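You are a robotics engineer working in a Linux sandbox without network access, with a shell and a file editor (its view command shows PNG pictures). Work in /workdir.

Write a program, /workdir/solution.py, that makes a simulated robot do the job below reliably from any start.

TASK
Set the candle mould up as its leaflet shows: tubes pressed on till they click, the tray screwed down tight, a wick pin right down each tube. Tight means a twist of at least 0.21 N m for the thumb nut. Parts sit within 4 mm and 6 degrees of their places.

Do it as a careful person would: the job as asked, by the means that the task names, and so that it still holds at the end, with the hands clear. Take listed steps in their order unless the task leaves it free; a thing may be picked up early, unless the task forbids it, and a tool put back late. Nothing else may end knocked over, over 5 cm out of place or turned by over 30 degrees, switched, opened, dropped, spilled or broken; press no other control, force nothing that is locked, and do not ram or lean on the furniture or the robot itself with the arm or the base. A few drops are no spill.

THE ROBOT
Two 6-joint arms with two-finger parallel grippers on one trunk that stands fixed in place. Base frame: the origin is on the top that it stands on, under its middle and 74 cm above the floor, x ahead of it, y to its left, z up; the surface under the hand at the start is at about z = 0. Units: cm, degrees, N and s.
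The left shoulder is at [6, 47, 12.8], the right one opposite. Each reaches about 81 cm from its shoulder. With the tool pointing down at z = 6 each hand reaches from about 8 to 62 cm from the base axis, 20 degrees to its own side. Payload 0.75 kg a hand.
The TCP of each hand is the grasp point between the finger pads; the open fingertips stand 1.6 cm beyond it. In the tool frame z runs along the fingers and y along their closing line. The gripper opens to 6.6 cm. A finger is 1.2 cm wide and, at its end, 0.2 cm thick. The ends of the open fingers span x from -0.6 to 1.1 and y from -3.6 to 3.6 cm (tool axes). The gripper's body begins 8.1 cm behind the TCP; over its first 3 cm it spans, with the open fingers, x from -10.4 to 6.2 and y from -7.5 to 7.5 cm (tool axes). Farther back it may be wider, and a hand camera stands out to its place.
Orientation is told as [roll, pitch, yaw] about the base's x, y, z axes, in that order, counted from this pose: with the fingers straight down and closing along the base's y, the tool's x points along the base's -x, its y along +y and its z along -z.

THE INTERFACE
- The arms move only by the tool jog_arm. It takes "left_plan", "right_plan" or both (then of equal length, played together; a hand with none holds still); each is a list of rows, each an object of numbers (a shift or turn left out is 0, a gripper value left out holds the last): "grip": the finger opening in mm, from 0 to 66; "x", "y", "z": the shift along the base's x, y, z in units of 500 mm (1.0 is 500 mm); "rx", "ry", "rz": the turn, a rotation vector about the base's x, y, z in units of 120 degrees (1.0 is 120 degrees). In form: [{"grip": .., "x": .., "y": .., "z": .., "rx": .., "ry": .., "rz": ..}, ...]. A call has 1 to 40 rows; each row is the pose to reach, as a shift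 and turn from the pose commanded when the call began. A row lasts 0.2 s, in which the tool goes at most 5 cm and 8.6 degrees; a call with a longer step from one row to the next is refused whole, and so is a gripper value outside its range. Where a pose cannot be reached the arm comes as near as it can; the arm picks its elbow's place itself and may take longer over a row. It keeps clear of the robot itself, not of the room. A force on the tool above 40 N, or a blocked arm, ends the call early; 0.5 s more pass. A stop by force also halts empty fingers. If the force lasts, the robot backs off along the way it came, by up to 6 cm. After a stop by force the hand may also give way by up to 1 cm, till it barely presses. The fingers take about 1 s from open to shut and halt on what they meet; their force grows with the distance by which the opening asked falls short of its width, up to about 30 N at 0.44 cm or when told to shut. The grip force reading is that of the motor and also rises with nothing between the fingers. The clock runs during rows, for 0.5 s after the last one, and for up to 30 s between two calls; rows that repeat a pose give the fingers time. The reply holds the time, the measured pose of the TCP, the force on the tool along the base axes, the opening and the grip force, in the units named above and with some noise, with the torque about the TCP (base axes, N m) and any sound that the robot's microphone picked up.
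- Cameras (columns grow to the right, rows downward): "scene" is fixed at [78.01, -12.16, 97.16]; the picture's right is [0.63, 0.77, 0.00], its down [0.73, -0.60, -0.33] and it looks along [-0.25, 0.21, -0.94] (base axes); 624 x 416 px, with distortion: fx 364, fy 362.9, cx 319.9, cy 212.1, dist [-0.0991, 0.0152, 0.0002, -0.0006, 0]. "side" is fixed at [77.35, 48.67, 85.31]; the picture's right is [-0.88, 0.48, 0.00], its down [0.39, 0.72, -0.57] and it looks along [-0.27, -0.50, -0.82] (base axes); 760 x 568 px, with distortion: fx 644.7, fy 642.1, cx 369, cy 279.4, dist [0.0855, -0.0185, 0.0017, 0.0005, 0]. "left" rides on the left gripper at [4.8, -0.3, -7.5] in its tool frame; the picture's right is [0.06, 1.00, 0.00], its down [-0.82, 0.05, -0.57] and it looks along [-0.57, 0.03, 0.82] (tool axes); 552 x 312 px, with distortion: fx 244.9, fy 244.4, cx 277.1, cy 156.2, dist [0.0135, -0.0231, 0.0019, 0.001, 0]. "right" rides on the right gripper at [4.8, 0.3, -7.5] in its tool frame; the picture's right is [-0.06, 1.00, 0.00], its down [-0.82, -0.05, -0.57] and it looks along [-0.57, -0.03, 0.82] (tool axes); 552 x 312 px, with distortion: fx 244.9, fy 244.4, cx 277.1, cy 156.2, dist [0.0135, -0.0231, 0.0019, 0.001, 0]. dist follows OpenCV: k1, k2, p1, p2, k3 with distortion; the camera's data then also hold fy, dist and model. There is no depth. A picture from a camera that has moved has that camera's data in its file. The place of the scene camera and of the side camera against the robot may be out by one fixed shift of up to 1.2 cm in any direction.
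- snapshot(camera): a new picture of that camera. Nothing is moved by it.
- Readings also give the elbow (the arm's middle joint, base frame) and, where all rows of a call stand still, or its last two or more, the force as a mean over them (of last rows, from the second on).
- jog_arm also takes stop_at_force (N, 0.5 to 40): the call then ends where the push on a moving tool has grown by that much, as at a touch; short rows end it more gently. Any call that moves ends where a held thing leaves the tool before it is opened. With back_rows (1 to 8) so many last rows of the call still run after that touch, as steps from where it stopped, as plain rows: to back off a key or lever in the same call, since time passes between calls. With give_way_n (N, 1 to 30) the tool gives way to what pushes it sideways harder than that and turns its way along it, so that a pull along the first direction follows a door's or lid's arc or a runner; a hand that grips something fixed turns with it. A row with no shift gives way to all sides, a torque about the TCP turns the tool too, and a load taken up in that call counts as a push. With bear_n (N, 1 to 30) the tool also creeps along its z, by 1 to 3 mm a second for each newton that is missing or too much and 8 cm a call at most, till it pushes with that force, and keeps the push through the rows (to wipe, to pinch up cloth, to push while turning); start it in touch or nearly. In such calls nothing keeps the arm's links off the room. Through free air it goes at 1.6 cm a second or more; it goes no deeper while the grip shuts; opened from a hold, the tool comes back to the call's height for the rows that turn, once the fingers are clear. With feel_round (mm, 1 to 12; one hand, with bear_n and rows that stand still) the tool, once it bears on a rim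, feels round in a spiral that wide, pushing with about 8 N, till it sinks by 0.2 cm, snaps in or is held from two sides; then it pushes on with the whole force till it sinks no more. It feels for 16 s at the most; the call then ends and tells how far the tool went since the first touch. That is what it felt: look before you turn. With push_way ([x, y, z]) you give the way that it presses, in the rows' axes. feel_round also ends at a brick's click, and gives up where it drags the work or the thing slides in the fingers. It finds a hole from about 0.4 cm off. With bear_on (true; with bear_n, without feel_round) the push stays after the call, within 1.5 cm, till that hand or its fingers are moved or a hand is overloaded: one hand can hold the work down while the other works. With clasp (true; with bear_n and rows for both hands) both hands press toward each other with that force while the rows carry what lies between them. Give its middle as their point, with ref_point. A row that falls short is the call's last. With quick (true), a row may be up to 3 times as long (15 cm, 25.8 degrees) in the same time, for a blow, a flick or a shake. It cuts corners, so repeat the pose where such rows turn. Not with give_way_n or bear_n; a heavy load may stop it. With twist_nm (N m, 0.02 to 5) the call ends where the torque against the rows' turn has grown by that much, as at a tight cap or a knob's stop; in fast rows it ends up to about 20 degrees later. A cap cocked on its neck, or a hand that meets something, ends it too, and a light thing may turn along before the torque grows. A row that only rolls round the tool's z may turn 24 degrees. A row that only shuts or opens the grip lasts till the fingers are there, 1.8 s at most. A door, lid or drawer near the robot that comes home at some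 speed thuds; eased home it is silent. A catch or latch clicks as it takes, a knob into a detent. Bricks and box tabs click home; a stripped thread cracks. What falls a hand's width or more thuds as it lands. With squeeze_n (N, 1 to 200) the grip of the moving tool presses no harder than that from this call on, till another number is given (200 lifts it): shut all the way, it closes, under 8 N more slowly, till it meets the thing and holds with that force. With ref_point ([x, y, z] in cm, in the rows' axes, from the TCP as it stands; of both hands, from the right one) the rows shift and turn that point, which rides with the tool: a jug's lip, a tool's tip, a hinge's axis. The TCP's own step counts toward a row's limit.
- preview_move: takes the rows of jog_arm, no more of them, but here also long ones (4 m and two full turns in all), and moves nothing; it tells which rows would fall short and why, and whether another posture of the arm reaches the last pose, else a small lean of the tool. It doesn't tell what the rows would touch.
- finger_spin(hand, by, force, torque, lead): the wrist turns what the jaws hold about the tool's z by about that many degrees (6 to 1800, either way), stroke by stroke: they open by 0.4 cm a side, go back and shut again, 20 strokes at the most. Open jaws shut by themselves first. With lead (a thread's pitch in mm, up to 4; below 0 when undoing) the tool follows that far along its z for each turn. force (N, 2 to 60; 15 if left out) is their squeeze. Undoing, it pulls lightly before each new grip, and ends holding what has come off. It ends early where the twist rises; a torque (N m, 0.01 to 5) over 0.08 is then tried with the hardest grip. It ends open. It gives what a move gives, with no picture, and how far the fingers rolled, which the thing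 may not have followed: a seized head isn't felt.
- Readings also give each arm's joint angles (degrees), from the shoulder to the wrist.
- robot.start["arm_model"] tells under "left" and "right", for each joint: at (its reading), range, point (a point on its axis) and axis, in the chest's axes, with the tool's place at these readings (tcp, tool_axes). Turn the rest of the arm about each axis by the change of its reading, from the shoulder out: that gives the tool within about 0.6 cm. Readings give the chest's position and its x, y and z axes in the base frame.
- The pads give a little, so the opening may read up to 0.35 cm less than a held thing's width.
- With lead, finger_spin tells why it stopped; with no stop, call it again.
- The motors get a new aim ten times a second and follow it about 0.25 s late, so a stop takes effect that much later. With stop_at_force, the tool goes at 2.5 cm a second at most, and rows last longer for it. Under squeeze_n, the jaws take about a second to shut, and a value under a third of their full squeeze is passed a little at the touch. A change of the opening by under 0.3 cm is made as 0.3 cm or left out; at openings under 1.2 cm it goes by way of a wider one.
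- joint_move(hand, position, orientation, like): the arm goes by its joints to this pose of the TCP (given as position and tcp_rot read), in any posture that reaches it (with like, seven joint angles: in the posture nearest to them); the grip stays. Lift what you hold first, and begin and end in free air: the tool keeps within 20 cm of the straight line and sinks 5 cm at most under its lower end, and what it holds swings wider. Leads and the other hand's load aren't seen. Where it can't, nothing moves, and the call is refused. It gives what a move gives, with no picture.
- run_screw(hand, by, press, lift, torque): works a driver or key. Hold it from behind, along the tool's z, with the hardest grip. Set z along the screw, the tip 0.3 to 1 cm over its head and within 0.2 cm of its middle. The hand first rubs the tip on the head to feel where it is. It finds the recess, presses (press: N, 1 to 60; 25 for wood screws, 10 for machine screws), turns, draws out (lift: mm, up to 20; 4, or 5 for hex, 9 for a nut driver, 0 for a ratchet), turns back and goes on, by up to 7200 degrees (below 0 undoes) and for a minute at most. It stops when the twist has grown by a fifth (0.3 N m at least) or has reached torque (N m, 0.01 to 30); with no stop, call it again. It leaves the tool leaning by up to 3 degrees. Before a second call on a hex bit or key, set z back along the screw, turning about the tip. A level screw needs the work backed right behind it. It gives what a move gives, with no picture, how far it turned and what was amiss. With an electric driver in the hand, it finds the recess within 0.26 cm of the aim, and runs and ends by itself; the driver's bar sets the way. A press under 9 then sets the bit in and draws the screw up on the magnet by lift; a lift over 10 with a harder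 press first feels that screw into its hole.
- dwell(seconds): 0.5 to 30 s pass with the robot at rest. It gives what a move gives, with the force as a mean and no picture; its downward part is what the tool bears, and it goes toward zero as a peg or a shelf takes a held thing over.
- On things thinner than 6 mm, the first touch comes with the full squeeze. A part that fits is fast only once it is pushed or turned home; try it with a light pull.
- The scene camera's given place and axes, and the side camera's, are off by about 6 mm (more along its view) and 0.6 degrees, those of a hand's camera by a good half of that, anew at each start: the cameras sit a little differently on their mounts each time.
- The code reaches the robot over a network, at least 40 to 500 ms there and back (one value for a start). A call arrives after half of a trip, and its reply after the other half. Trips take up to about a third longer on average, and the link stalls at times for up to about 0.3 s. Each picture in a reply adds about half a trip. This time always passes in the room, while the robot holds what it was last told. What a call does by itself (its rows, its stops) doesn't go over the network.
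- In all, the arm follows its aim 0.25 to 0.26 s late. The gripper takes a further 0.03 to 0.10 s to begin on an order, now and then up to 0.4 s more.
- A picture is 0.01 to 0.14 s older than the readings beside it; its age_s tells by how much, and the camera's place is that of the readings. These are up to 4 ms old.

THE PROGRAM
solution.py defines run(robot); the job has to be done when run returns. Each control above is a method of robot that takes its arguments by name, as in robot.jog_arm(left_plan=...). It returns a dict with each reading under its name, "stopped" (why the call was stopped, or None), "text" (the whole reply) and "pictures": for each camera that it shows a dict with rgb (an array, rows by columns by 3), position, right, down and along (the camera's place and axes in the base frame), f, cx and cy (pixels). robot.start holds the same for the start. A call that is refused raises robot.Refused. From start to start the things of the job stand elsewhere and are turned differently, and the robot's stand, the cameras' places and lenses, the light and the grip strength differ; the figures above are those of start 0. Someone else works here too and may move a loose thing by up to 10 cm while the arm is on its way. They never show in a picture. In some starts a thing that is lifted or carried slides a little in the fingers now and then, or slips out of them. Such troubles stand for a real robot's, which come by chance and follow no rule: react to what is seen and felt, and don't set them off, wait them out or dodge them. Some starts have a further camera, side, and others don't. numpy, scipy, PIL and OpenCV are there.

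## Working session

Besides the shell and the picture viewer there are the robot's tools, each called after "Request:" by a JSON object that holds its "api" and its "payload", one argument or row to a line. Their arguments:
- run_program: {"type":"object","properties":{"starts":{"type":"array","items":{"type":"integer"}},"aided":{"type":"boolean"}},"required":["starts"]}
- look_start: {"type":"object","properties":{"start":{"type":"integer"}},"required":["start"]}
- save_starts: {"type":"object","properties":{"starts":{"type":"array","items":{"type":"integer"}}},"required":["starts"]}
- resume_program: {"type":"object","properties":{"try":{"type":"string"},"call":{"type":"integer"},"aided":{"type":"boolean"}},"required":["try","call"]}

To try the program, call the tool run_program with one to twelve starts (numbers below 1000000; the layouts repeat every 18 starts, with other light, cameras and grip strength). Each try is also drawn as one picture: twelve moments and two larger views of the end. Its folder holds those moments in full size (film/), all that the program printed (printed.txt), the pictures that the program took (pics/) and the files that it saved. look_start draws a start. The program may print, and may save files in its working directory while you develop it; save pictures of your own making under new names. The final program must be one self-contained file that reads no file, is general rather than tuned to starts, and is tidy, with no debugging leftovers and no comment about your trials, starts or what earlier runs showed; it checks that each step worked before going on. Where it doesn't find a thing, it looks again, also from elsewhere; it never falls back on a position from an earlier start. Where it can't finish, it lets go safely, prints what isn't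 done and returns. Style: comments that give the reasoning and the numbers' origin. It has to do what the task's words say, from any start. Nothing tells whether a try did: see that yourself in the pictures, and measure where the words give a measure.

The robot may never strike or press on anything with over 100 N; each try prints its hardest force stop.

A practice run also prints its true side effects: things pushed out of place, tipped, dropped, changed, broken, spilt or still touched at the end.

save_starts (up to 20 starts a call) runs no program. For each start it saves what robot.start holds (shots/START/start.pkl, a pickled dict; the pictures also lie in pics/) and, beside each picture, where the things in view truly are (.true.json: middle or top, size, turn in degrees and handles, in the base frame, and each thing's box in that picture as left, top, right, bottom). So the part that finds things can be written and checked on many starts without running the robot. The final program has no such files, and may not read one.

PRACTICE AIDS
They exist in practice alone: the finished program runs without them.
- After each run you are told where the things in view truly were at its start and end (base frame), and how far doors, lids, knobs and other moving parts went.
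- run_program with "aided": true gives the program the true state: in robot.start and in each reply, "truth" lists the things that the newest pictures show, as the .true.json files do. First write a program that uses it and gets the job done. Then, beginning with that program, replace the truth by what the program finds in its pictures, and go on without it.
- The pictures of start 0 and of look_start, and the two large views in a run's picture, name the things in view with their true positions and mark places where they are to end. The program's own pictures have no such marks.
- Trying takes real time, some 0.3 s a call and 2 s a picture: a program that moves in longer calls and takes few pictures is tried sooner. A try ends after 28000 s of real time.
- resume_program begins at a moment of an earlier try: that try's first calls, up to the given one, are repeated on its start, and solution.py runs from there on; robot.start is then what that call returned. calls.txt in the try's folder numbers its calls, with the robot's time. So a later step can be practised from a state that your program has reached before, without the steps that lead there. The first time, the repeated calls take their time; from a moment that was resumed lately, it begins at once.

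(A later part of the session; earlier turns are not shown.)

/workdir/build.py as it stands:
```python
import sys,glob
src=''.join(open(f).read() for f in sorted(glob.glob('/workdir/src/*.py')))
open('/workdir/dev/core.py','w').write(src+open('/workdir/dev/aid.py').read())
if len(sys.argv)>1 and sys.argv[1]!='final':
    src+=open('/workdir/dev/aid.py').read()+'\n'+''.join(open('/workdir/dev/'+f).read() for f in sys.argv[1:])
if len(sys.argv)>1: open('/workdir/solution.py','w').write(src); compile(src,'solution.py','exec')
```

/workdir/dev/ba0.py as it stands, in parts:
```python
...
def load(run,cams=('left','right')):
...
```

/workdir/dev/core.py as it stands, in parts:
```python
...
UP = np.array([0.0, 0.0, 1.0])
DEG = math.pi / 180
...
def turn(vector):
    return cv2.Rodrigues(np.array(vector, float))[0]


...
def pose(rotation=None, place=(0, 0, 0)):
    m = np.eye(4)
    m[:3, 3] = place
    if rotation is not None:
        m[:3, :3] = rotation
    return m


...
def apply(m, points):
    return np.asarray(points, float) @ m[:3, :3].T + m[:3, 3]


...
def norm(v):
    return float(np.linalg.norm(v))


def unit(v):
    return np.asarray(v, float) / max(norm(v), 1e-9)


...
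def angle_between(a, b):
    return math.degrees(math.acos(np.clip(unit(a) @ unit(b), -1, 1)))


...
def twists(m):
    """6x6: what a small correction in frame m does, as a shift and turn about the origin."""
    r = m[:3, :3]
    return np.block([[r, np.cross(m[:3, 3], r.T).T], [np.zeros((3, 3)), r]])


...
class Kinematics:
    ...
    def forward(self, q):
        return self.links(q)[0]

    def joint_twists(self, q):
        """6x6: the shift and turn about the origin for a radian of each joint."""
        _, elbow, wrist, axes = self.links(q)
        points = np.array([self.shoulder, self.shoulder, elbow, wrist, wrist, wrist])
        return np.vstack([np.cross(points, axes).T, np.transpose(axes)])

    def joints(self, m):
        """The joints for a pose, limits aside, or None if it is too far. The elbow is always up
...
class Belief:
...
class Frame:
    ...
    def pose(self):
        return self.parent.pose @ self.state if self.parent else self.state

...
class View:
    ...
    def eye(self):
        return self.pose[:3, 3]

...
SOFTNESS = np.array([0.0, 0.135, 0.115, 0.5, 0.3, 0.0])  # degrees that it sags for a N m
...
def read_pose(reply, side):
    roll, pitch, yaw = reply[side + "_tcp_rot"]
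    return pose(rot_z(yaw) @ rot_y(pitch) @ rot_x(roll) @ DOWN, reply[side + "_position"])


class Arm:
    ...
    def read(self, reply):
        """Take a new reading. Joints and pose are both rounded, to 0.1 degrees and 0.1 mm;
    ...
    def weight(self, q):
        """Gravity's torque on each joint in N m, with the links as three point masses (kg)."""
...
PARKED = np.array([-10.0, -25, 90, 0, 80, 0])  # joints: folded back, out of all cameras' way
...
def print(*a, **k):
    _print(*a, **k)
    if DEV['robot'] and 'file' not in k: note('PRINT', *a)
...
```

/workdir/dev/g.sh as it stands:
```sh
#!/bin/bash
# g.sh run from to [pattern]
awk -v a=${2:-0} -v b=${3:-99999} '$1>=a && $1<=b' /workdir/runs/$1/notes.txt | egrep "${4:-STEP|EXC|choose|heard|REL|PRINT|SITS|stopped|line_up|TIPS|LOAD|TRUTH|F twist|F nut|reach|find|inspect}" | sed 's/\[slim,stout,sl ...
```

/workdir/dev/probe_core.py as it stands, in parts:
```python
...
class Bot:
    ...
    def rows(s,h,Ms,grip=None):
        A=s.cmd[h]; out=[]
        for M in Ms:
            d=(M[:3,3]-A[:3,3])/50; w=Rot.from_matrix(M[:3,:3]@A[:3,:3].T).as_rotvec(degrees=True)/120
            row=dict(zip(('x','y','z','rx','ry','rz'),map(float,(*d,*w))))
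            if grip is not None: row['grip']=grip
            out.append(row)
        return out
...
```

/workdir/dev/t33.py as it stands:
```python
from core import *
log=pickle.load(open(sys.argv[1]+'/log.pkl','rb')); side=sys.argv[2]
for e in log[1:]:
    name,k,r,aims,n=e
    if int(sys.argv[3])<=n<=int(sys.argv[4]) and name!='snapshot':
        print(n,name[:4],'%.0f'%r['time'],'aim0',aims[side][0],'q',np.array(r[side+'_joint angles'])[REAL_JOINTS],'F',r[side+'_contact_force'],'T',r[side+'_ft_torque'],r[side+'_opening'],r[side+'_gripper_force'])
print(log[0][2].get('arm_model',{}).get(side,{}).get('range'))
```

```bash
cd /workdir; python3 build.py; cd dev; python3 t33.py ../runs/038_start30 left 316 362 | cut -c1-190; python3 t33.py ../runs/038_start30 right 200 208 | cut -c1-190; W=300 ../dev/g.sh 038_start30 196 209 .
```

```text
317 jog_ 735 aim0 [39.45 38.03 38.1  -0.92 97.69  8.61] q [39.2 38.4 46.7 -0.9 91.4  8.4] F [-1.6, 1.4, -4.9] T [-0.15, -0.24, 0.03] 2.82 28.3
318 jog_ 737 aim0 [39.16 35.95 46.83 -0.76 90.68  8.33] q [39.2 38.4 44.3 -1.1 93.8  8.4] F [-21.6, 17.8, -9.2] T [0.03, 0.0, -0.03] 2.82 28.1
319 jog_ 739 aim0 [39.22 37.12 44.75 -0.92 92.55  8.28] q [39.2 38.4 44.5 -1.1 93.3  8.4] F [-3.3, 3.3, 0.9] T [0.3, 0.15, -0.01] 2.82 28.1
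320 jog_ 740 aim0 [39.22 37.1  44.72 -0.88 92.48  8.42] q [39.2 38.4 44.9 -1.1 93.1  8.4] F [-13.0, 11.2, -6.3] T [0.06, 0.02, 0.0] 2.82 28.2
321 jog_ 742 aim0 [39.22 37.14 44.65 -0.88 92.54  8.43] q [39.2 38.4 44.8 -1.  93.3  8.4] F [-20.7, 18.4, -9.3] T [-0.14, -0.02, -0.02] 2.82 27.9
322 jog_ 744 aim0 [39.21 37.13 44.68 -0.86 92.54  8.42] q [39.2 38.4 44.8 -1.  93.2  8.4] F [-1.1, 0.7, 0.4] T [0.25, 0.2, 0.0] 2.82 27.7
327 jog_ 747 aim0 [39.21 37.14 44.65 -0.86 92.55  8.47] q [39.2 38.5 44.7 -0.9 93.1  8.6] F [-8.6, 7.2, -5.2] T [-0.04, -0.22, 0.06] 2.82 27.9
328 jog_ 749 aim0 [39.2  37.17 44.33 -0.86 92.86  8.45] q [39.2 38.5 44.  -0.9 93.6  8.7] F [11.5, -9.1, 7.6] T [0.27, 0.12, 0.05] 2.82 28.2
329 jog_ 750 aim0 [39.22 37.2  44.15 -0.89 93.04  8.65] q [39.2 38.5 44.2 -1.  93.7  8.7] F [-22.2, 18.4, -10.6] T [-0.26, -0.18, -0.01] 2.82 28.2
330 jog_ 752 aim0 [39.19 37.23 44.35 -0.91 92.81  8.6 ] q [39.2 38.6 43.8 -1.  94.1  9. ] F [-23.5, 20.8, -10.5] T [-0.29, -0.16, 0.01] 2.82 28.1
331 jog_ 754 aim0 [39.23 37.25 44.31 -0.93 92.85  8.76] q [39.2 38.6 43.7 -0.9 94.2  9.1] F [-10.2, 8.5, -3.9] T [0.15, 0.11, -0.02] 2.82 28.1
336 jog_ 758 aim0 [39.22 37.3  44.21 -0.89 92.92  9.05] q [39.4 39.2 45.5 -1.7 92.8  9.1] F [7.0, -5.4, 3.7] T [0.17, 0.01, 0.0] 2.82 27.4
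337 jog_ 759 aim0 [39.29 37.51 45.76 -1.4  92.08  9.17] q [39.4 39.2 45.1 -1.6 93.5  9.4] F [-14.1, 10.4, -7.3] T [0.09, -0.04, 0.0] 2.82 28.2
338 jog_ 761 aim0 [39.37 37.94 45.02 -1.59 92.75  9.18] q [39.4 39.2 44.5 -1.7 93.9  9.8] F [-23.8, 19.9, -9.5] T [-0.3, -0.18, 0.04] 2.82 27.7
339 jog_ 762 aim0 [39.38 37.96 44.94 -1.6  92.8   9.59] q [39.4 39.2 45.  -1.7 93.7  9.8] F [-22.1, 17.8, -10.7] T [-0.26, -0.19, 0.02] 2.82 27.8
340 jog_ 764 aim0 [39.41 37.96 44.93 -1.72 92.8   9.69] q [39.4 39.4 44.2 -1.8 94.   9.4] F [1.2, -2.1, 3.3] T [0.22, 0.2, 0.04] 2.82 28.2
341 jog_ 766 aim0 [39.39 37.96 44.94 -1.71 92.8   9.31] q [39.4 39.4 44.9 -1.8 93.7  9.4] F [-21.8, 18.3, -10.8] T [-0.27, -0.18, 0.0] 2.82 28.0
346 jog_ 770 aim0 [39.38 38.14 44.6  -1.62 93.08  9.43] q [40.2 39.4 43.1 -3.3 94.5 10. ] F [-19.5, 16.1, -9.8] T [-0.11, -0.33, -0.04] 2.82 27.8
347 jog_ 772 aim0 [40.26 37.8  43.55 -3.34 93.55 10.16] q [40.2 39.4 42.4 -3.2 95.2 10. ] F [-24.1, 20.5, -10.8] T [-0.12, -0.3, 0.05] 2.82 28.3
348 jog_ 773 aim0 [40.18 38.13 42.92 -3.14 94.08 10.01] q [40.2 39.5 42.9 -3.2 94.9 10. ] F [-21.8, 18.2, -10.0] T [-0.08, -0.31, 0.02] 2.82 28.1
349 jog_ 775 aim0 [40.22 38.17 42.85 -3.21 94.13 10.1 ] q [40.2 39.5 43.1 -3.1 94.8 10. ] F [-21.2, 17.5, -10.0] T [-0.07, -0.29, 0.0] 2.82 27.5
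350 jog_ 776 aim0 [40.21 38.22 42.76 -3.18 94.21 10.18] q [40.2 39.5 42.5 -3.3 95.   9.7] F [-19.6, 16.3, -8.1] T [-0.11, -0.3, 0.02] 2.82 28.4
351 jog_ 778 aim0 [40.17 38.23 42.59 -3.14 94.36  9.9 ] q [40.2 39.6 43.3 -3.1 94.6  9.8] F [-19.0, 15.9, -9.7] T [-0.1, -0.28, 0.03] 2.82 28.4
356 jog_ 782 aim0 [40.17 38.26 42.69 -3.12 94.26  9.74] q [40.2 39.6 43.  -3.1 94.1 10.2] F [10.1, -8.1, 5.0] T [-0.19, -0.27, -0.03] 2.82 27.9
357 jog_ 783 aim0 [40.18 38.3  42.78 -3.13 94.22 10.1 ] q [40.2 39.6 42.8 -3.1 95.1  9.8] F [-5.1, 2.8, -0.8] T [0.25, 0.2, 0.0] 2.82 27.9
358 jog_ 785 aim0 [40.19 38.32 42.48 -3.15 94.46 10.12] q [40.2 39.6 43.5 -3.1 94.5  9.8] F [-18.0, 15.2, -10.7] T [-0.18, -0.27, 0.0] 2.82 28.3
359 jog_ 786 aim0 [40.17 38.32 42.59 -3.12 94.37 10.02] q [40.2 39.6 42.3 -3.1 95.3 10.1] F [-9.5, 9.5, -4.4] T [0.06, -0.09, 0.0] 2.82 28.1
360 jog_ 788 aim0 [40.17 38.34 42.52 -3.11 94.45 10.  ] q [40.2 39.7 43.7 -3.  94.2 10.2] F [-17.6, 14.7, -10.1] T [-0.12, -0.32, -0.02] 2.82 27.9
[[-175.0, 175.0], [-104.0, 70.0], [0.0, 0.0], [2.0, 178.0], [-175.0, 175.0], [-105.0, 126.0], [-175.0, 175.0]]
200 jog_ 535 aim0 [ 24.81  54.75  45.79  41.27  60.75 -77.69] q [ 25.2  57.2  45.5  41.1  60.1 -77.2] F [-9.3, -4.9, -1.0] T [0.13, -0.1, -0.14] 1.84 0.0
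201 jog_ 536 aim0 [ 25.24  55.98  44.51  41.17  60.48 -77.31] q [ 25.2  57.2  45.   41.1  60.7 -77.3] F [-23.5, -11.0, -0.2] T [0.23, -0.15, -0.18] 0.2 27.7
202 jog_ 539 aim0 [ 25.24  55.98  44.51  41.17  60.48 -77.31] q [ 25.2  55.8  42.1  39.   64.7 -73.4] F [10.4, 5.1, -4.7] T [-0.19, -0.19, -0.12] 0.2 28.2
204 jog_ 544 aim0 [ 25.22  53.41  41.34  39.66  64.98 -73.47] q [ 25.3  55.7  42.1  39.   64.8 -73.4] F [5.3, 4.0, -4.7] T [-0.18, -0.13, -0.08] 0.2 28.4
205 jog_ 546 aim0 [ 25.22  53.41  41.34  39.66  64.98 -73.47] q [ 25.3  55.7  42.1  39.   64.8 -73.4] F [5.7, 1.9, -3.3] T [-0.2, -0.14, -0.1] 0.2 28.2
206 jog_ 548 aim0 [ 25.22  53.41  41.34  39.66  64.98 -73.47] q [ 26.6  53.4  45.6  37.4  63.8 -70.5] F [-26.9, -14.0, -1.6] T [-0.19, -0.15, -0.14] 0.2 28.6
207 join 549 aim0 [ 26.58  53.46  45.62  37.38  63.77 -70.48] q [ 26.4  53.8  45.2  37.1  64.1 -70.3] F [-7.1, -3.0, -2.6] T [0.06, -0.1, -0.17] 0.2 27.5
208 jog_ 551 aim0 [ 26.58  52.03  45.11  37.57  63.72 -70.48] q [ 27.8  51.3  48.9  34.9  63.2 -66.8] F [-26.2, -13.8, -2.3] T [-0.17, -0.19, -0.15] 0.2 28.5
[[-175.0, 175.0], [-104.0, 70.0], [0.0, 0.0], [2.0, 178.0], [-175.0, 175.0], [-105.0, 126.0], [-175.0, 175.0]]
 196 look right foot 0.73 tray 0.71 pinB 0.77
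 196 inspect right tray -> tray (1.0s)
 198 look right foot 0.48 pinB 0.74 tray 0.74
 198 settle right [ 58.43 -11.43 4.87]/40 0.30 -> 0.20 (0.0s)
 199 settle right [58.54 -9.7 2.8 ]/40 0.15 -> 0.10 (0.0s)
 200 settle right [58.57 -9.18 2.19]/40 0.15 -> 0.06 (0.0s)
 201 grip right 0 -> open 6.60 0.20 (1.4s)
 203 look right foot 0.70 tray 0.67
 203 LOAD tray slid 1 moved [ 0.27 0.01 -0.09] [-0.78 0.04 0.43] open 0.20 t 539
 203 > bring right [43.97 0.19 11.17]/180
 205 travel left [-10. -25. 90. 0. 80. 0.] -> None (7.7s)
 206 < jog_arm {} stops so far: 1, the hardest at 40 N | stopped in row 3 (right hand): the force on the tool passed its limit at 40 N (the readings are from after the stop); the commanded pose is now the measured one
 207 < joint_move {} stops so far: 1, the hardest at 40 N
 208 < jog_arm {} stops so far: 2, the hardest at 40 N | stopped in row 3 (right hand): the force on the tool passed its limit at 40 N (the readings are from after the stop); the commanded pose is now the measured one
 208 PRINT Trouble: the right arm was stopped on its way
 208 > recover
 208 > put_down right [61.47 -2.26 0. ]/180
 208 > bring right [61.47 -2.26 0. ]/180
 209 < jog_arm {} stops so far: 2, the hardest at 40 N
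 209 travel right [ 25.6 53. 40.8 36.9 67.8 -69.5] -> None (2.0s)
```

```bash
cd /workdir/dev; cat > t38.py <<'E'
from core import *
log=pickle.load(open(sys.argv[1]+'/log.pkl','rb')); side=sys.argv[2]
st=log[0][2]; K=Kinematics(st['arm_model'][side],st['chest position']); b=Belief(); arm=Arm(b,side,st); last=None
for e in log[1:]:
    name,k,r,aims,n=e
    if name=='snapshot': continue
    q0=arm.q; arm.read(r)
    if int(sys.argv[3])<=n<=int(sys.argv[4]) and side+'_plan' in k:
        base=K.forward(aims[side][0]); J=[]
        for row in k[side+'_plan']:
            J.append(K.joints(pose(turn(np.array([row['rx'],row['ry'],row['rz']])*120*DEG)@base[:3,:3],base[:3,3]+50*np.array([row['x'],row['y'],row['z']]))))
        sag=-SOFTNESS*arm.weight(q0); want=J[-1]-sag-q0
        print(n,len(J),'want',want[[0,1,2,4]],'lead',(J[-2]-J[-1])[[0,1,2,4]],'got',(arm.q-q0)[[0,1,2,4]])
print(sag, arm.weight(q0))
E
python3 t38.py ../runs/038_start30 left 317 360
```

```text
317 7 want [-0.36 -2.5   9.38 -7.79] lead [-0.13 -1.16  0.42 -0.25] got [-0.3  -1.34  8.72 -7.14]
318 4 want [ 0.    0.   -1.4   1.22] lead [ 0.   -0.   -0.36  0.61] got [ 0.01 -0.02 -2.38  2.43]
319 4 want [ 0.   -0.    0.94 -1.28] lead [0.   0.   0.42 0.06] got [-0.    0.04  0.22 -0.52]
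320 4 want [ 0.   -0.    0.66 -0.69] lead [ 0.    0.    0.58 -0.1 ] got [-0.01 -0.01  0.41 -0.16]
321 4 want [ 0.   -0.    0.27 -0.54] lead [-0.    0.    0.68 -0.26] got [-0.    0.01 -0.11  0.15]
322 4 want [ 0.   -0.    0.35 -0.68] lead [-0.    0.    0.83 -0.42] got [-0.01  0.02  0.03 -0.07]
327 4 want [ 0.  -0.  -0.  -0.3] lead [ 0.    0.    0.   -0.58] got [ 0.01  0.03 -0.18 -0.12]
328 4 want [ 0. -0.  0. -0.] lead [0. 0. 0. 0.] got [-0.03  0.03 -0.61  0.55]
329 4 want [ 0.   -0.    0.8  -0.77] lead [ 0.   -0.    0.96 -0.65] got [0.04 0.02 0.18 0.09]
330 4 want [ 0.   -0.    0.59 -0.83] lead [ 0.    0.    1.12 -0.81] got [-0.01  0.05 -0.45  0.38]
331 4 want [ 0.   -0.    0.94 -1.14] lead [ 0.   -0.    1.28 -0.97] got [-0.    0.05 -0.05  0.12]
336 5 want [ 0.07  0.17  2.54 -2.09] lead [ 0.13  1.17  0.42 -0.25] got [ 0.15  0.6   1.8  -1.42]
337 4 want [ 0. -0. -0.  0.] lead [0. 0. 0. 0.] got [ 0.01  0.02 -0.39  0.72]
338 4 want [-0.   -0.    0.31 -0.67] lead [ 0.    0.    1.44 -1.13] got [ 0.03 -0.   -0.62  0.4 ]
339 4 want [ 0.   -0.    0.92 -1.08] lead [ 0.    0.    1.6  -1.29] got [-0.02  0.01  0.48 -0.25]
340 4 want [ 0.   -0.    0.44 -0.83] lead [-0.   -0.    1.76 -1.45] got [-0.01  0.18 -0.8   0.31]
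341 4 want [ 0.   -0.    0.9  -0.86] lead [ 0.   -0.    1.92 -1.61] got [-0.02  0.    0.69 -0.3 ]
346 5 want [ 0.9  -0.34 -0.85 -0.09] lead [ 0.13 -1.17 -0.42 -0.25] got [ 0.81 -0.01 -1.79  0.8 ]
347 4 want [-0.   -0.    0.32 -0.37] lead [ 0.    0.    2.   -1.77] got [ 0.04  0.03 -0.67  0.72]
348 4 want [ 0.   -0.    0.91 -1.03] lead [ 0.    0.    2.16 -1.93] got [-0.01  0.06  0.49 -0.27]
349 4 want [-0.   -0.    0.33 -0.68] lead [ 0.    0.    2.32 -2.09] got [-0.05  0.01  0.16 -0.12]
350 4 want [ 0.   -0.   -0.   -0.41] lead [ 0.    0.    0.   -2.25] got [ 0.    0.02 -0.59  0.19]
351 4 want [ 0.   -0.    0.69 -0.7 ] lead [-0.    0.    2.39 -2.41] got [ 0.01  0.05  0.78 -0.41]
356 4 want [ 0.   -0.   -0.   -0.32] lead [ 0.    0.    0.   -2.52] got [ 0.01  0.01 -0.3  -0.5 ]
357 4 want [0.   0.   0.   0.43] lead [0.   0.   0.   0.45] got [-0.02  0.01 -0.18  1.03]
358 4 want [ 0.   -0.    0.29 -0.71] lead [-0.   -0.    2.36 -2.45] got [-0.    0.02  0.68 -0.62]
359 4 want [ 0.   -0.   -0.46 -0.  ] lead [ 0.   0.  -0.2 -0. ] got [ 0.    0.01 -1.2   0.8 ]
360 4 want [-0.   -0.    0.75 -0.85] lead [ 0.   -0.    2.2  -2.49] got [-0.04  0.04  1.44 -1.04]
[-0.   -1.29 -0.48 -0.02 -0.01  0.  ] [ 0.    2.64  4.22  0.01  0.4  -0.  ]
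```

```bash
cd /workdir/dev; cat > t39.py <<'E'
from core import *
for run in sys.argv[1:]:
  log=pickle.load(open('../runs/'+run+'/log.pkl','rb'))
  for side in ('left','right'):
    st=log[0][2]; K=Kinematics(st['arm_model'][side],st['chest position']); b=Belief(); arm=Arm(b,side,st); out=[]
    L=[e for e in log[1:] if e[0]!='snapshot']
    for e,f in zip(L,L[1:]):
        name,k,r,aims,n=e; arm.read(r)
        if name=='joint_move' and k['hand']==side: out.append('%d JM'%n)
        if side+'_plan' in k and np.abs(arm.q-PARKED).max()<6:
            aim=f[3][side][0]; d=arm.q-SOFTNESS*arm.weight(arm.q)-aim
            out.append('%d %s'%(n,d.round(1)))
    print(run,side,' | '.join(out).replace('  ',' '))
E
python3 t39.py 038_start30 038_start25 | cut -c1-1500
```

```text
038_start30 left 1 JM | 3 [-0.3 0.2 -0.1 0.2 -0.1 -0. ] | 14 [-0.2 0.3 -0.2 0.2 0.1 -0.2] | 118 [ 0.1 0.2 0.2 -0.1 -0.1 0.1] | 205 [-0.1 0.2 -0.1 -0.1 0.2 0. ] | 690 [ 0.2 0.4 -0.2 -0.4 0.3 0.2]
038_start30 right 2 JM | 4 [ 0.2 0.3 0.1 -0.4 -0.1 0. ] | 20 [-0.2 0.4 -0.2 0. -0.2 -0.3] | 207 JM | 217 JM | 234 JM | 236 JM | 367 [-0.  0.2 0.  0.1 -0.1 -0.3]
038_start25 left 1 JM | 3 [ 0.1 0.5 -0.6 0.  0.3 0.1] | 14 [-0.2 0.5 -0.5 -0.1 0.3 -0.1] | 157 [-0.1 0.4 -0.3 -0.1 -0. -0.2] | 289 [-0.2 0.1 0.1 -0.  0.1 -0.4] | 702 [-0.  0.4 -0.1 0. -0.2 0.2] | 1588 [ 0.4 0.6 -0.7 -0.6 0.5 0.3]
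038_start25 right 2 JM | 4 [ 0.2 0.4 -0.7 0.  0.6 0.1] | 20 [-0.  0.2 -0.2 -0.1 0.1 -0. ] | 438 [ 0.  0.5 -0.4 -0.1 0.3 -0.1] | 646 [-0.2 0.2 0.2 0.1 -0.2 -0.1] | 874 [-0.  0.4 -0.5 0.3 0.3 0. ] | 1241 [-0.7 0.6 -0.6 0.5 0.2 -0.8]
```

```bash
cd /workdir/dev; python3 - <<'E'
from core import *
log=pickle.load(open('../runs/038_start30/log.pkl','rb'))
for e in log[1:]:
    name,k,r,aims,n=e
    if n in (317,340): print(n,r['text'][:1500]); print(list(r.keys()))
E
python3 t38.py ../runs/038_start30 left 395 407;  python3 t38.py ../runs/038_start30 left 297 305
```

```text
317 time: 735.4
left_position: [48.38, 12.82, 15.29]
left_tcp_rot: [0.4, -3.7, -30.8]
left_contact_force: [-1.6, 1.4, -4.9]
left_ft_torque: [-0.15, -0.24, 0.03]
left_opening: 2.82
left_gripper_force: 28.3
left_joint angles: [39.2, 38.4, 0.0, 46.7, -0.9, 91.4, 8.4]
left_elbow: [23.99, 32.31, 32.59]
right_position: [39.04, 5.11, 19.66]
right_tcp_rot: [-4.8, -52.2, 47.3]
right_contact_force: [2.0, 3.3, 0.9]
right_ft_torque: [-0.19, 0.15, -0.1]
right_opening: 6.6
right_gripper_force: 0.0
right_joint angles: [63.1, 23.4, 0.0, 78.4, -33.5, 32.5, 39.2]
right_elbow: [13.8, -31.5, 38.01]
left joints allow a turn about the tool's z of: [180.0, -160.0]
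chest position: [-0.01, -0.0, 12.81]
chest axes: [[1.0, 0.0, 0.0], [0.0, 1.0, 0.0], [0.0, 0.0, 1.0]]
stops so far: 4, the hardest at 40 N
['stopped', 'text', 'time', 'left_position', 'left_tcp_rot', 'left_contact_force', 'left_ft_torque', 'left_opening', 'left_gripper_force', 'left_joint angles', 'left_elbow', 'right_position', 'right_tcp_rot', 'right_contact_force', 'right_ft_torque', 'right_opening', 'right_gripper_force', 'right_joint angles', 'right_elbow', "left joints allow a turn about the tool's z of", 'chest position', 'chest axes', 'stops so far', 'pictures']
340 time: 764.1
left_position: [48.36, 13.01, 15.59]
left_tcp_rot: [1.3, -2.7, -29.8]
left_contact_force: [1.2, -2.1, 3.3]
left_ft_torque: [0.22, 0.2, 0.04]
left_opening: 2.82
left_gripper_force: 28.2
left_joint angles: [39.4, 39.4, 0.0, 44.2, -1.8, 94.0, 9.4]
left_elbow: [24.29, 32.0, 32.2]
right_position: [39.0, 5.13, 19.78]
right_tcp_rot: [-4.8, -52.4, 47.3]
right_contact_force: [0.5, 1.9, 1.8]
right_ft_torque: [-0.06, 0.03, -0.03]
right_opening: 6.6
right_gripper_force: 0.0
right_joint angles: [63.2, 23.3, 0.0, 78.5, -33.5, 32.4, 39.2]
right_elbow: [13.8, -31.6, 38.01]
left joints allow a turn about the tool's z of: [180.0, -160.0]
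chest position: [-0.01, -0.0, 12.81]
chest axes: [[1.0, 0.0, 0.0], [0.0, 1.0, 0.0], [0.0, 0.0, 1.0]]
stops so far: 4, the hardest at 40 N
['stopped', 'text', 'time', 'left_position', 'left_tcp_rot', 'left_contact_force', 'left_ft_torque', 'left_opening', 'left_gripper_force', 'left_joint angles', 'left_elbow', 'right_position', 'right_tcp_rot', 'right_contact_force', 'right_ft_torque', 'right_opening', 'right_gripper_force', 'right_joint angles', 'right_elbow', "left joints allow a turn about the tool's z of", 'chest position', 'chest axes', 'stops so far', 'pictures']
402 7 want [ 1.82  0.27  3.68 -4.21] lead [ 0.13  1.1   0.42 -0.25] got [ 1.36  0.3   4.14 -4.85]
403 4 want [ 0.    0.   -0.32  0.63] lead [ 0.    0.   -0.68  0.93] got [-0.29 -0.04  0.03  0.46]
404 4 want [ 0.   -0.   -0.   -0.12] lead [ 0.    0.    0.   -2.41] got [-0.21 -0.02  0.46 -1.44]
405 4 want [ 0.    0.   -0.49  1.45] lead [ 0.   -0.   -0.82  0.99] got [-0.09 -0.01 -0.1   1.2 ]
406 4 want [-0.   -0.   -0.15 -0.  ] lead [ 0.   -0.   -0.97 -0.  ] got [-0.2   0.03  0.02 -0.51]
407 4 want [0.   0.   0.   0.43] lead [0.   0.   0.   1.09] got [-0.09 -0.06  0.27 -0.08]
[-0.   -1.16 -0.5   0.09 -0.06 -0.  ] [ 0.    2.64  4.22  0.01  0.4  -0.  ]
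297 6 want [-3.38 10.38 -2.34  5.31] lead [-0.13  0.82 -0.42  0.25] got [-3.33 10.63 -2.47  4.79]
299 4 want [-1.53 -1.72 -0.6  -4.4 ] lead [-0.13 -0.81 -0.42 -0.25] got [-1.53 -1.17 -0.73 -4.8 ]
300 4 want [-0.38 -1.1  -0.01 -0.93] lead [-0.13 -0.97  0.   -0.09] got [-0.4  -1.01 -0.01 -1.3 ]
301 7 want [-2.64  5.26 -4.07 -0.73] lead [-0.13  0.85 -0.42 -0.25] got [-2.59  5.48 -4.34 -1.45]
302 4 want [ 0.31 -0.   -0.    1.13] lead [0.13 0.   0.   0.25] got [ 0.07  0.03 -0.06  0.6 ]
303 4 want [ 0.35 -0.   -0.    0.65] lead [ 0.23  0.   -0.    0.41] got [ 0.18 -0.   -0.03  0.21]
304 4 want [-1.04  1.46 -0.74 -0.  ] lead [-0.13  0.86 -0.42  0.  ] got [-1.07  1.64 -0.86 -0.75]
305 4 want [ 0.37 -0.   -0.    1.3 ] lead [0.29 0.   0.   0.57] got [ 0.26 -0.04 -0.    1.21]
[-0.   -0.7  -0.28 -0.06  0.14  0.  ] [ 0.    2.64  4.22  0.01  0.4  -0.  ]
```

```bash
cd /workdir/dev; cat > t40.py <<'E'
from core import *
for run in sys.argv[1:]:
  log=pickle.load(open('../runs/'+run+'/log.pkl','rb'))
  for side in ('left','right'):
    st=log[0][2]; K=Kinematics(st['arm_model'][side],st['chest position']); b=Belief(); arm=Arm(b,side,st); rows=[]
    L=[e for e in log[1:] if e[0]!='snapshot']
    for e,f in zip(L,L[1:]):
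        name,k,r,aims,n=e; q0=arm.q; arm.read(r)
        if name=='joint_move' and k['hand']==side: rows.append(None)
        if side+'_plan' in k and np.abs(arm.q-q0).max()>4 and not r['stopped']:
            aim=f[3][side][0]; d=arm.q-SOFTNESS*arm.weight(arm.q)-aim
            m=K.forward(aim); J=twists(pose(place=-m[:3,3]))@K.joint_twists(aim)*DEG
            A=np.linalg.solve(J,block_diag(np.eye(3),m[:3,:3]*DEG))
            rows.append((n,A,d))
    print(run,side); chunk=[]
    for r in rows+[None]:
        if r: chunk.append(r)
        if (r is None or len(chunk)>=25):
            if len(chunk)>8:
                A=np.vstack([c[1] for c in chunk]); d=np.concatenate([c[2] for c in chunk]); x=np.linalg.lstsq(A,d,rcond=None)[0]
                print('  ',chunk[0][0],chunk[-1][0],x,'rms %.2f -> %.2f'%(d.std(),(d-A@x).std()))
            chunk=[]
            if r is None: print('   JM')
E
python3 t40.py 038_start30 038_start25 | uniq | cut -c1-150
```

```text
038_start30 left
   JM
   3 307 [ 0.05 -0.05 -0.02 -0.02  0.29  0.25] rms 0.54 -> 0.40
   309 458 [ 0.01 -0.02 -0.22 -0.16  0.47  0.07] rms 0.56 -> 0.27
   503 660 [ 0.05  0.02 -0.16 -0.18  0.55 -0.07] rms 0.58 -> 0.28
   663 690 [ 0.13  0.04 -0.2  -0.22  0.64 -0.  ] rms 0.41 -> 0.16
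   JM
038_start30 right
   JM
   4 120 [ 0.1   0.01 -0.1  -0.    0.11  0.02] rms 0.29 -> 0.25
   140 199 [ 0.06 -0.   -0.09 -0.02  0.09  0.09] rms 0.28 -> 0.24
   JM
   237 691 [ 0.02  0.01 -0.01 -0.02  0.05 -0.05] rms 0.41 -> 0.41
   JM
038_start25 left
   JM
   3 384 [ 0.11  0.05  0.02 -0.04  0.07 -0.05] rms 0.39 -> 0.36
   386 463 [ 0.05 -0.09 -0.21  0.03  0.05 -0.06] rms 0.47 -> 0.45
   464 509 [-0.04 -0.01  0.03  0.04  0.06 -0.06] rms 0.37 -> 0.37
   512 560 [ 0.03 -0.12 -0.12 -0.04 -0.06 -0.08] rms 0.43 -> 0.40
   561 596 [-0.03 -0.15 -0.03 -0.13 -0.04 -0.14] rms 0.51 -> 0.48
   597 648 [ 0.04  0.04 -0.02  0.03  0.06 -0.39] rms 0.49 -> 0.45
   653 988 [ 0.24  0.05 -0.13 -0.09  0.18 -0.14] rms 0.45 -> 0.31
   990 1205 [ 0.17  0.02 -0.05 -0.01  0.14 -0.11] rms 0.41 -> 0.34
   1215 1437 [ 0.21 -0.02  0.01 -0.01  0.24 -0.08] rms 0.42 -> 0.31
   1439 1588 [ 0.14 -0.03  0.1  -0.02  0.16  0.16] rms 0.38 -> 0.26
   JM
038_start25 right
   JM
   4 86 [0.06 0.01 0.   0.06 0.09 0.05] rms 0.37 -> 0.35
   99 240 [ 0.07  0.06 -0.1  -0.06  0.06 -0.08] rms 0.33 -> 0.30
   246 704 [ 0.09 -0.11 -0.03  0.    0.09  0.06] rms 0.38 -> 0.35
   705 736 [ 0.24 -0.03 -0.28 -0.09  0.24 -0.12] rms 0.50 -> 0.36
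   741 791 [ 0.11  0.1  -0.1  -0.02  0.02 -0.29] rms 0.44 -> 0.33
   792 829 [ 0.07  0.21 -0.2  -0.13  0.09 -0.52] rms 0.51 -> 0.32
   830 1082 [ 0.08 -0.02  0.13 -0.03  0.1  -0.56] rms 0.54 -> 0.41
   1103 1589 [ 0.1  -0.08  0.19 -0.12  0.16 -0.03] rms 0.47 -> 0.36
   JM
```

```bash
cd /workdir/dev; cat > t41.py <<'E'
from core import *
import re,glob
for run in sorted(glob.glob('../runs/03[78]_start*')):
  try: log=pickle.load(open(run+'/log.pkl','rb'))
  except Exception: continue
  notes=open(run+'/notes.txt').read().split('\n'); rep={}; last=None
  for e in log[1:]:
    if e[0]!='snapshot': last=e[2]
    rep[e[4]]=last
  holder=None; groups=collections.OrderedDict()
  for l in notes:
    m=re.match(r'\s*(\d+) > watch (\w+) \.\. \[\[',l)
    if m: holder=m[2]; key=int(m[1])
    if 'let_go' in l or 'PRINT' in l: holder=None
    m=re.match(r'\s*(\d+)\s+look (\w+) .*'+sys.argv[1]+r' ([\d.]+)',l)
    if m and holder:
        r=rep[int(m[1])]; g=groups.setdefault(key,dict(o=[],w=[],a=None))
        if m[2]==holder: g['o'].append(float(m[3]))
        elif m[2] in('left','right'):
            g['w'].append(float(m[3])); H=read_pose(r,holder); W=read_pose(r,m[2]); s=H[:3,3]-apply(W,(4.8,0,-7.5))
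            g['a']=(math.degrees(math.acos(abs(unit(s*(1,1,0))@unit(H[:3,1]*(1,1,0))))),-math.degrees(math.asin(unit(s)[2])),norm(s),angle_between(H[:3,2],-UP), unit(s*(1,1,0))@H[:3,2])
    if 'TIPS' in l and holder and key in groups: groups[key]['t']=l.split('TIPS')[1].split('tilt')[0].strip()
  for k,g in groups.items():
    if g['a']: print(run[8:],k,'off %2.0f slope %2.0f far %2.0f tilt %2.0f %+.1f'%g['a'],'w %.2f own %.2f n %d'%(np.median(g['w']),np.median(g['o'] or [0]),len(g['w'])),g.get('t'))
E
python3 t41.py nut
```

```text
037_start3 279 off 56 slope 27 far 20 tilt 24 -0.4 w 0.62 own 0.57 n 3 [-0.01  0.03  1.1 ]
037_start3 298 off 67 slope 18 far 25 tilt 23 -0.3 w 0.54 own 0.53 n 2 [-0.06  0.02  0.1 ]
037_start3 509 off 52 slope 15 far 16 tilt 37 -0.4 w 0.55 own 0.81 n 3 [-0.02 -0.06 -0.02]
037_start6 291 off  2 slope 17 far 25 tilt 10 -0.1 w 0.43 own 0.56 n 10 [-0.06  0.06  0.04]
037_start6 532 off 89 slope 41 far 15 tilt 41 -0.7 w 0.56 own 0.82 n 3 [-0.08  0.08  0.78]
037_start6 548 off 33 slope 45 far 20 tilt 42 -0.4 w 0.71 own 0.81 n 3 [ 0.02 -0.02 -0.11]
038_start18 332 off 50 slope 33 far 20 tilt 17 -0.2 w 0.56 own 0.63 n 4 [-0.16  0.02 -0.04]
038_start18 588 off  7 slope 15 far 21 tilt 51 -0.1 w 0.52 own 0.60 n 9 [-0.53  0.18  0.97]
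038_start18 634 off 74 slope 13 far 20 tilt 50 -0.7 w 0.61 own 0.57 n 3 [-0.14 -0.05  0.98]
038_start18 650 off 31 slope 14 far 21 tilt 50 -0.4 w 0.53 own 0.69 n 3 [-0.12  0.    0.92]
038_start18 666 off 75 slope 13 far 16 tilt 49 -0.7 w 0.58 own 0.64 n 3 [ 0.   -0.04  0.25]
038_start20 299 off 63 slope 47 far 20 tilt 12 -0.2 w 0.62 own 0.69 n 6 [ 0.09 -0.02  0.16]
038_start20 542 off 33 slope 10 far 18 tilt 47 -0.4 w 0.53 own 0.63 n 7 [-0.01 -0.01  0.86]
038_start20 585 off 70 slope 28 far 16 tilt 48 -0.7 w 0.57 own 0.65 n 7 [-0.24  0.02  0.91]
038_start20 628 off 31 slope 11 far 17 tilt 48 -0.4 w 0.55 own 0.68 n 7 [-0.06 -0.04  0.89]
038_start20 671 off 74 slope 29 far 16 tilt 48 -0.7 w 0.61 own 0.65 n 7 [-0.25 -0.    0.93]
038_start20 714 off 29 slope 12 far 21 tilt 48 -0.4 w 0.52 own 0.69 n 7 [-0.23 -0.06  0.92]
038_start20 785 off 34 slope 27 far 17 tilt 45 -0.4 w 0.48 own 0.58 n 4 [0.04 0.02 0.1 ]
038_start25 398 off 49 slope 28 far 21 tilt 16 -0.2 w 0.54 own 0.53 n 3 [0.02 0.01 1.12]
038_start25 413 off 74 slope 18 far 27 tilt 14 -0.2 w 0.62 own 0.58 n 4 [-0.03  0.01  0.13]
038_start25 648 off 29 slope 20 far 18 tilt 55 -0.4 w 0.51 own 0.51 n 10 [-0.21  0.24  0.25]
038_start27 424 off 66 slope 47 far 20 tilt 10 -0.1 w 0.48 own 0.66 n 4 [0.06 0.01 0.29]
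038_start27 627 off 51 slope 15 far 18 tilt 39 -0.5 w 0.57 own 0.44 n 6 [-0.13 -0.02  0.98]
038_start27 656 off 53 slope 16 far 17 tilt 39 -0.5 w 0.54 own 0.82 n 4 [-0.15 -0.08  0.95]
038_start27 678 off 49 slope 15 far 18 tilt 38 -0.5 w 0.56 own 0.81 n 3 [-0.13 -0.01  0.96]
038_start27 693 off 33 slope 16 far 20 tilt 38 -0.3 w 0.60 own 0.82 n 3 [-0.18 -0.12  0.93]
038_start27 709 off 48 slope 15 far 18 tilt 38 -0.5 w 0.58 own 0.80 n 5 [-0.06  0.01  0.9 ]
038_start27 772 off 33 slope 14 far 16 tilt 39 -0.3 w 0.53 own 0.34 n 11 None
038_start27 850 off 87 slope 43 far 17 tilt 40 -0.6 w 0.60 own 0.82 n 6 [-0.08  0.06  0.69]
038_start27 884 off 16 slope 48 far 19 tilt 40 -0.2 w 0.53 own 0.73 n 3 [-0.08 -0.03  0.79]
038_start27 899 off 86 slope 18 far 18 tilt 40 -0.6 w 0.51 own 0.70 n 5 [-0.05  0.04 -0.  ]
038_start30 309 off 19 slope 13 far 21 tilt  4 +0.1 w 0.32 own 0.77 n 12 None
038_start30 394 off 30 slope 15 far 22 tilt 23 -0.2 w 0.40 own 0.63 n 4 None
038_start30 434 off 38 slope 15 far 22 tilt 20 -0.1 w 0.55 own 0.49 n 12 [ 0.05 -0.27  1.16]
038_start30 488 off 84 slope 16 far 28 tilt  5 -0.1 w 0.53 own 0.55 n 4 None
038_start30 538 off 71 slope 41 far 15 tilt 45 -0.7 w 0.52 own 0.19 n 11 [-0.74 -0.11  2.03]
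038_start30 590 off 57 slope 17 far 28 tilt 32 -0.4 w 0.43 own 0.30 n 8 None
038_start30 649 off 11 slope 10 far 26 tilt 11 -0.0 w 0.41 own 0.28 n 2 None
038_start30 680 off 68 slope 38 far 15 tilt 29 -0.5 w 0.38 own 0.33 n 2 None
038_start35 305 off 17 slope 46 far 19 tilt 33 -0.1 w 0.53 own 0.59 n 3 [0.02 0.02 0.25]
```

```bash
cd /workdir; W=130 dev/g.sh 038_start20 538 810 "choose|TIPS|line_up|watch|PRINT|REL" | grep -v "> watch" | sed 's/line_up.*->/line_up/'; echo; W=130 dev/g.sh 038_start27 620 915 "choose|TIPS|line_up|PRINT|REL" | sed 's/line_up.*->/line_up/'
```

```text
 581 line_up 0.02 (67.5s)
 581 TIPS [-0.02 -0.04 1.19] tilt [-2.03 -1.01]
 584 TIPS [-0.01 -0.01 0.86] tilt [-3.95 -1.95]
 624 line_up 0.03 (66.9s)
 624 TIPS [-0.21 0.07 1.12] tilt [-3.29 -1.32]
 627 TIPS [-0.24 0.02 0.91] tilt [-3.41 -1.18]
 667 line_up 0.02 (63.1s)
 667 TIPS [-0.07 0.01 0.97] tilt [-3.4 -2.04]
 670 TIPS [-0.06 -0.04 0.89] tilt [-3.47 -2.05]
 710 line_up 0.03 (62.9s)
 710 TIPS [-0.18 0.09 1.05] tilt [-3. -2.29]
 713 TIPS [-0.25 -0. 0.93] tilt [-2.91 -2.07]
 753 line_up 0.03 (69.0s)
 753 TIPS [-0.17 -0.01 1.1 ] tilt [-2.87 -1.5 ]
 756 TIPS [-0.23 -0.06 0.92] tilt [-2.88 -1.56]
 757 PRINT Trouble: the nut doesn't go into its place
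 771 choose [nut,nut,nut] -> Plan(7.5 left nut take 3.6 [60.81 20.38 1.86]/50 give 1.2 [ 41.21 -12.15 14.24]/50) goal @[-13.1 0. 1
 799 line_up 0.02 (16.8s)
 799 TIPS [0.02 0.02 1.19] tilt [-0.58 -0.05]
 802 TIPS [0.04 0.02 0.1 ] tilt [ 0.39 -0.03]
 806 REL nut [ 0.08 0.02 -0.08] tilt [ 0.33 -0.44]

 652 line_up 0.02 (37.3s)
 652 TIPS [-0.03 0.01 1.26] tilt [-0.51 -0.4 ]
 655 TIPS [-0.13 -0.02 0.98] tilt [-0.58 -0.58]
 674 line_up 0.02 (22.5s)
 674 TIPS [-0.05 0.01 1.28] tilt [-1.54 -1.19]
 677 TIPS [-0.15 -0.08 0.95] tilt [-1.8 -1.4]
 689 line_up 0.02 (11.2s)
 689 TIPS [-0.05 -0. 1.2 ] tilt [-0.93 -1.19]
 692 TIPS [-0.13 -0.01 0.96] tilt [-1.02 -1.44]
 705 line_up 0.02 (11.1s)
 705 TIPS [-0.07 -0.03 1.2 ] tilt [-1.91 -1.56]
 708 TIPS [-0.18 -0.12 0.93] tilt [-1.85 -1.6 ]
 733 line_up 0.02 (34.4s)
 733 TIPS [-0.05 0.01 1.21] tilt [-1.53 -1.56]
 736 TIPS [-0.06 0.01 0.9 ] tilt [-1.57 -1.85]
 737 PRINT Trouble: the nut doesn't go into its place
 748 choose [nut,nut,nut] -> Plan(9.4 left nut take 4.4 [56. 20.97 2.2 ]/56 give 3.3 [40.38 -7.09 14.31]/40) goal @[-13.1 0. 13. ]
 751 choose [nut,nut,nut] [@[-13.1 0. 13. ]] True -> None (0.0s)
 751 choose [nut,nut,nut] -> None (0.0s)
 756 choose [nut,nut,nut] -> Plan(7.5 left nut take 2.5 [54.73 13.63 2.15]/47 give 3.3 [40.39 -7.09 14.31]/40) goal @[-13.1 0. 13.
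 822 PRINT Trouble: the nut isn't in the fingers as it should be
 834 choose [nut,nut,nut] -> Plan(5.6 left nut take 0.7 [56.58 15.62 3.08]/41 give 3.1 [40.34 -6.59 13.93]/40) goal @[-13.1 0. 13.
 880 line_up 0.02 (46.4s)
 880 TIPS [-0.02 0.01 1.12] tilt [0.53 0.02]
 883 TIPS [-0.08 0.06 0.69] tilt [ 0.72 -0.09]
 895 line_up 0.02 (13.5s)
 895 TIPS [ 0.02 -0.04 1.16] tilt [0.29 0.15]
 898 TIPS [-0.08 -0.03 0.79] tilt [ 0.41 -0.12]
```

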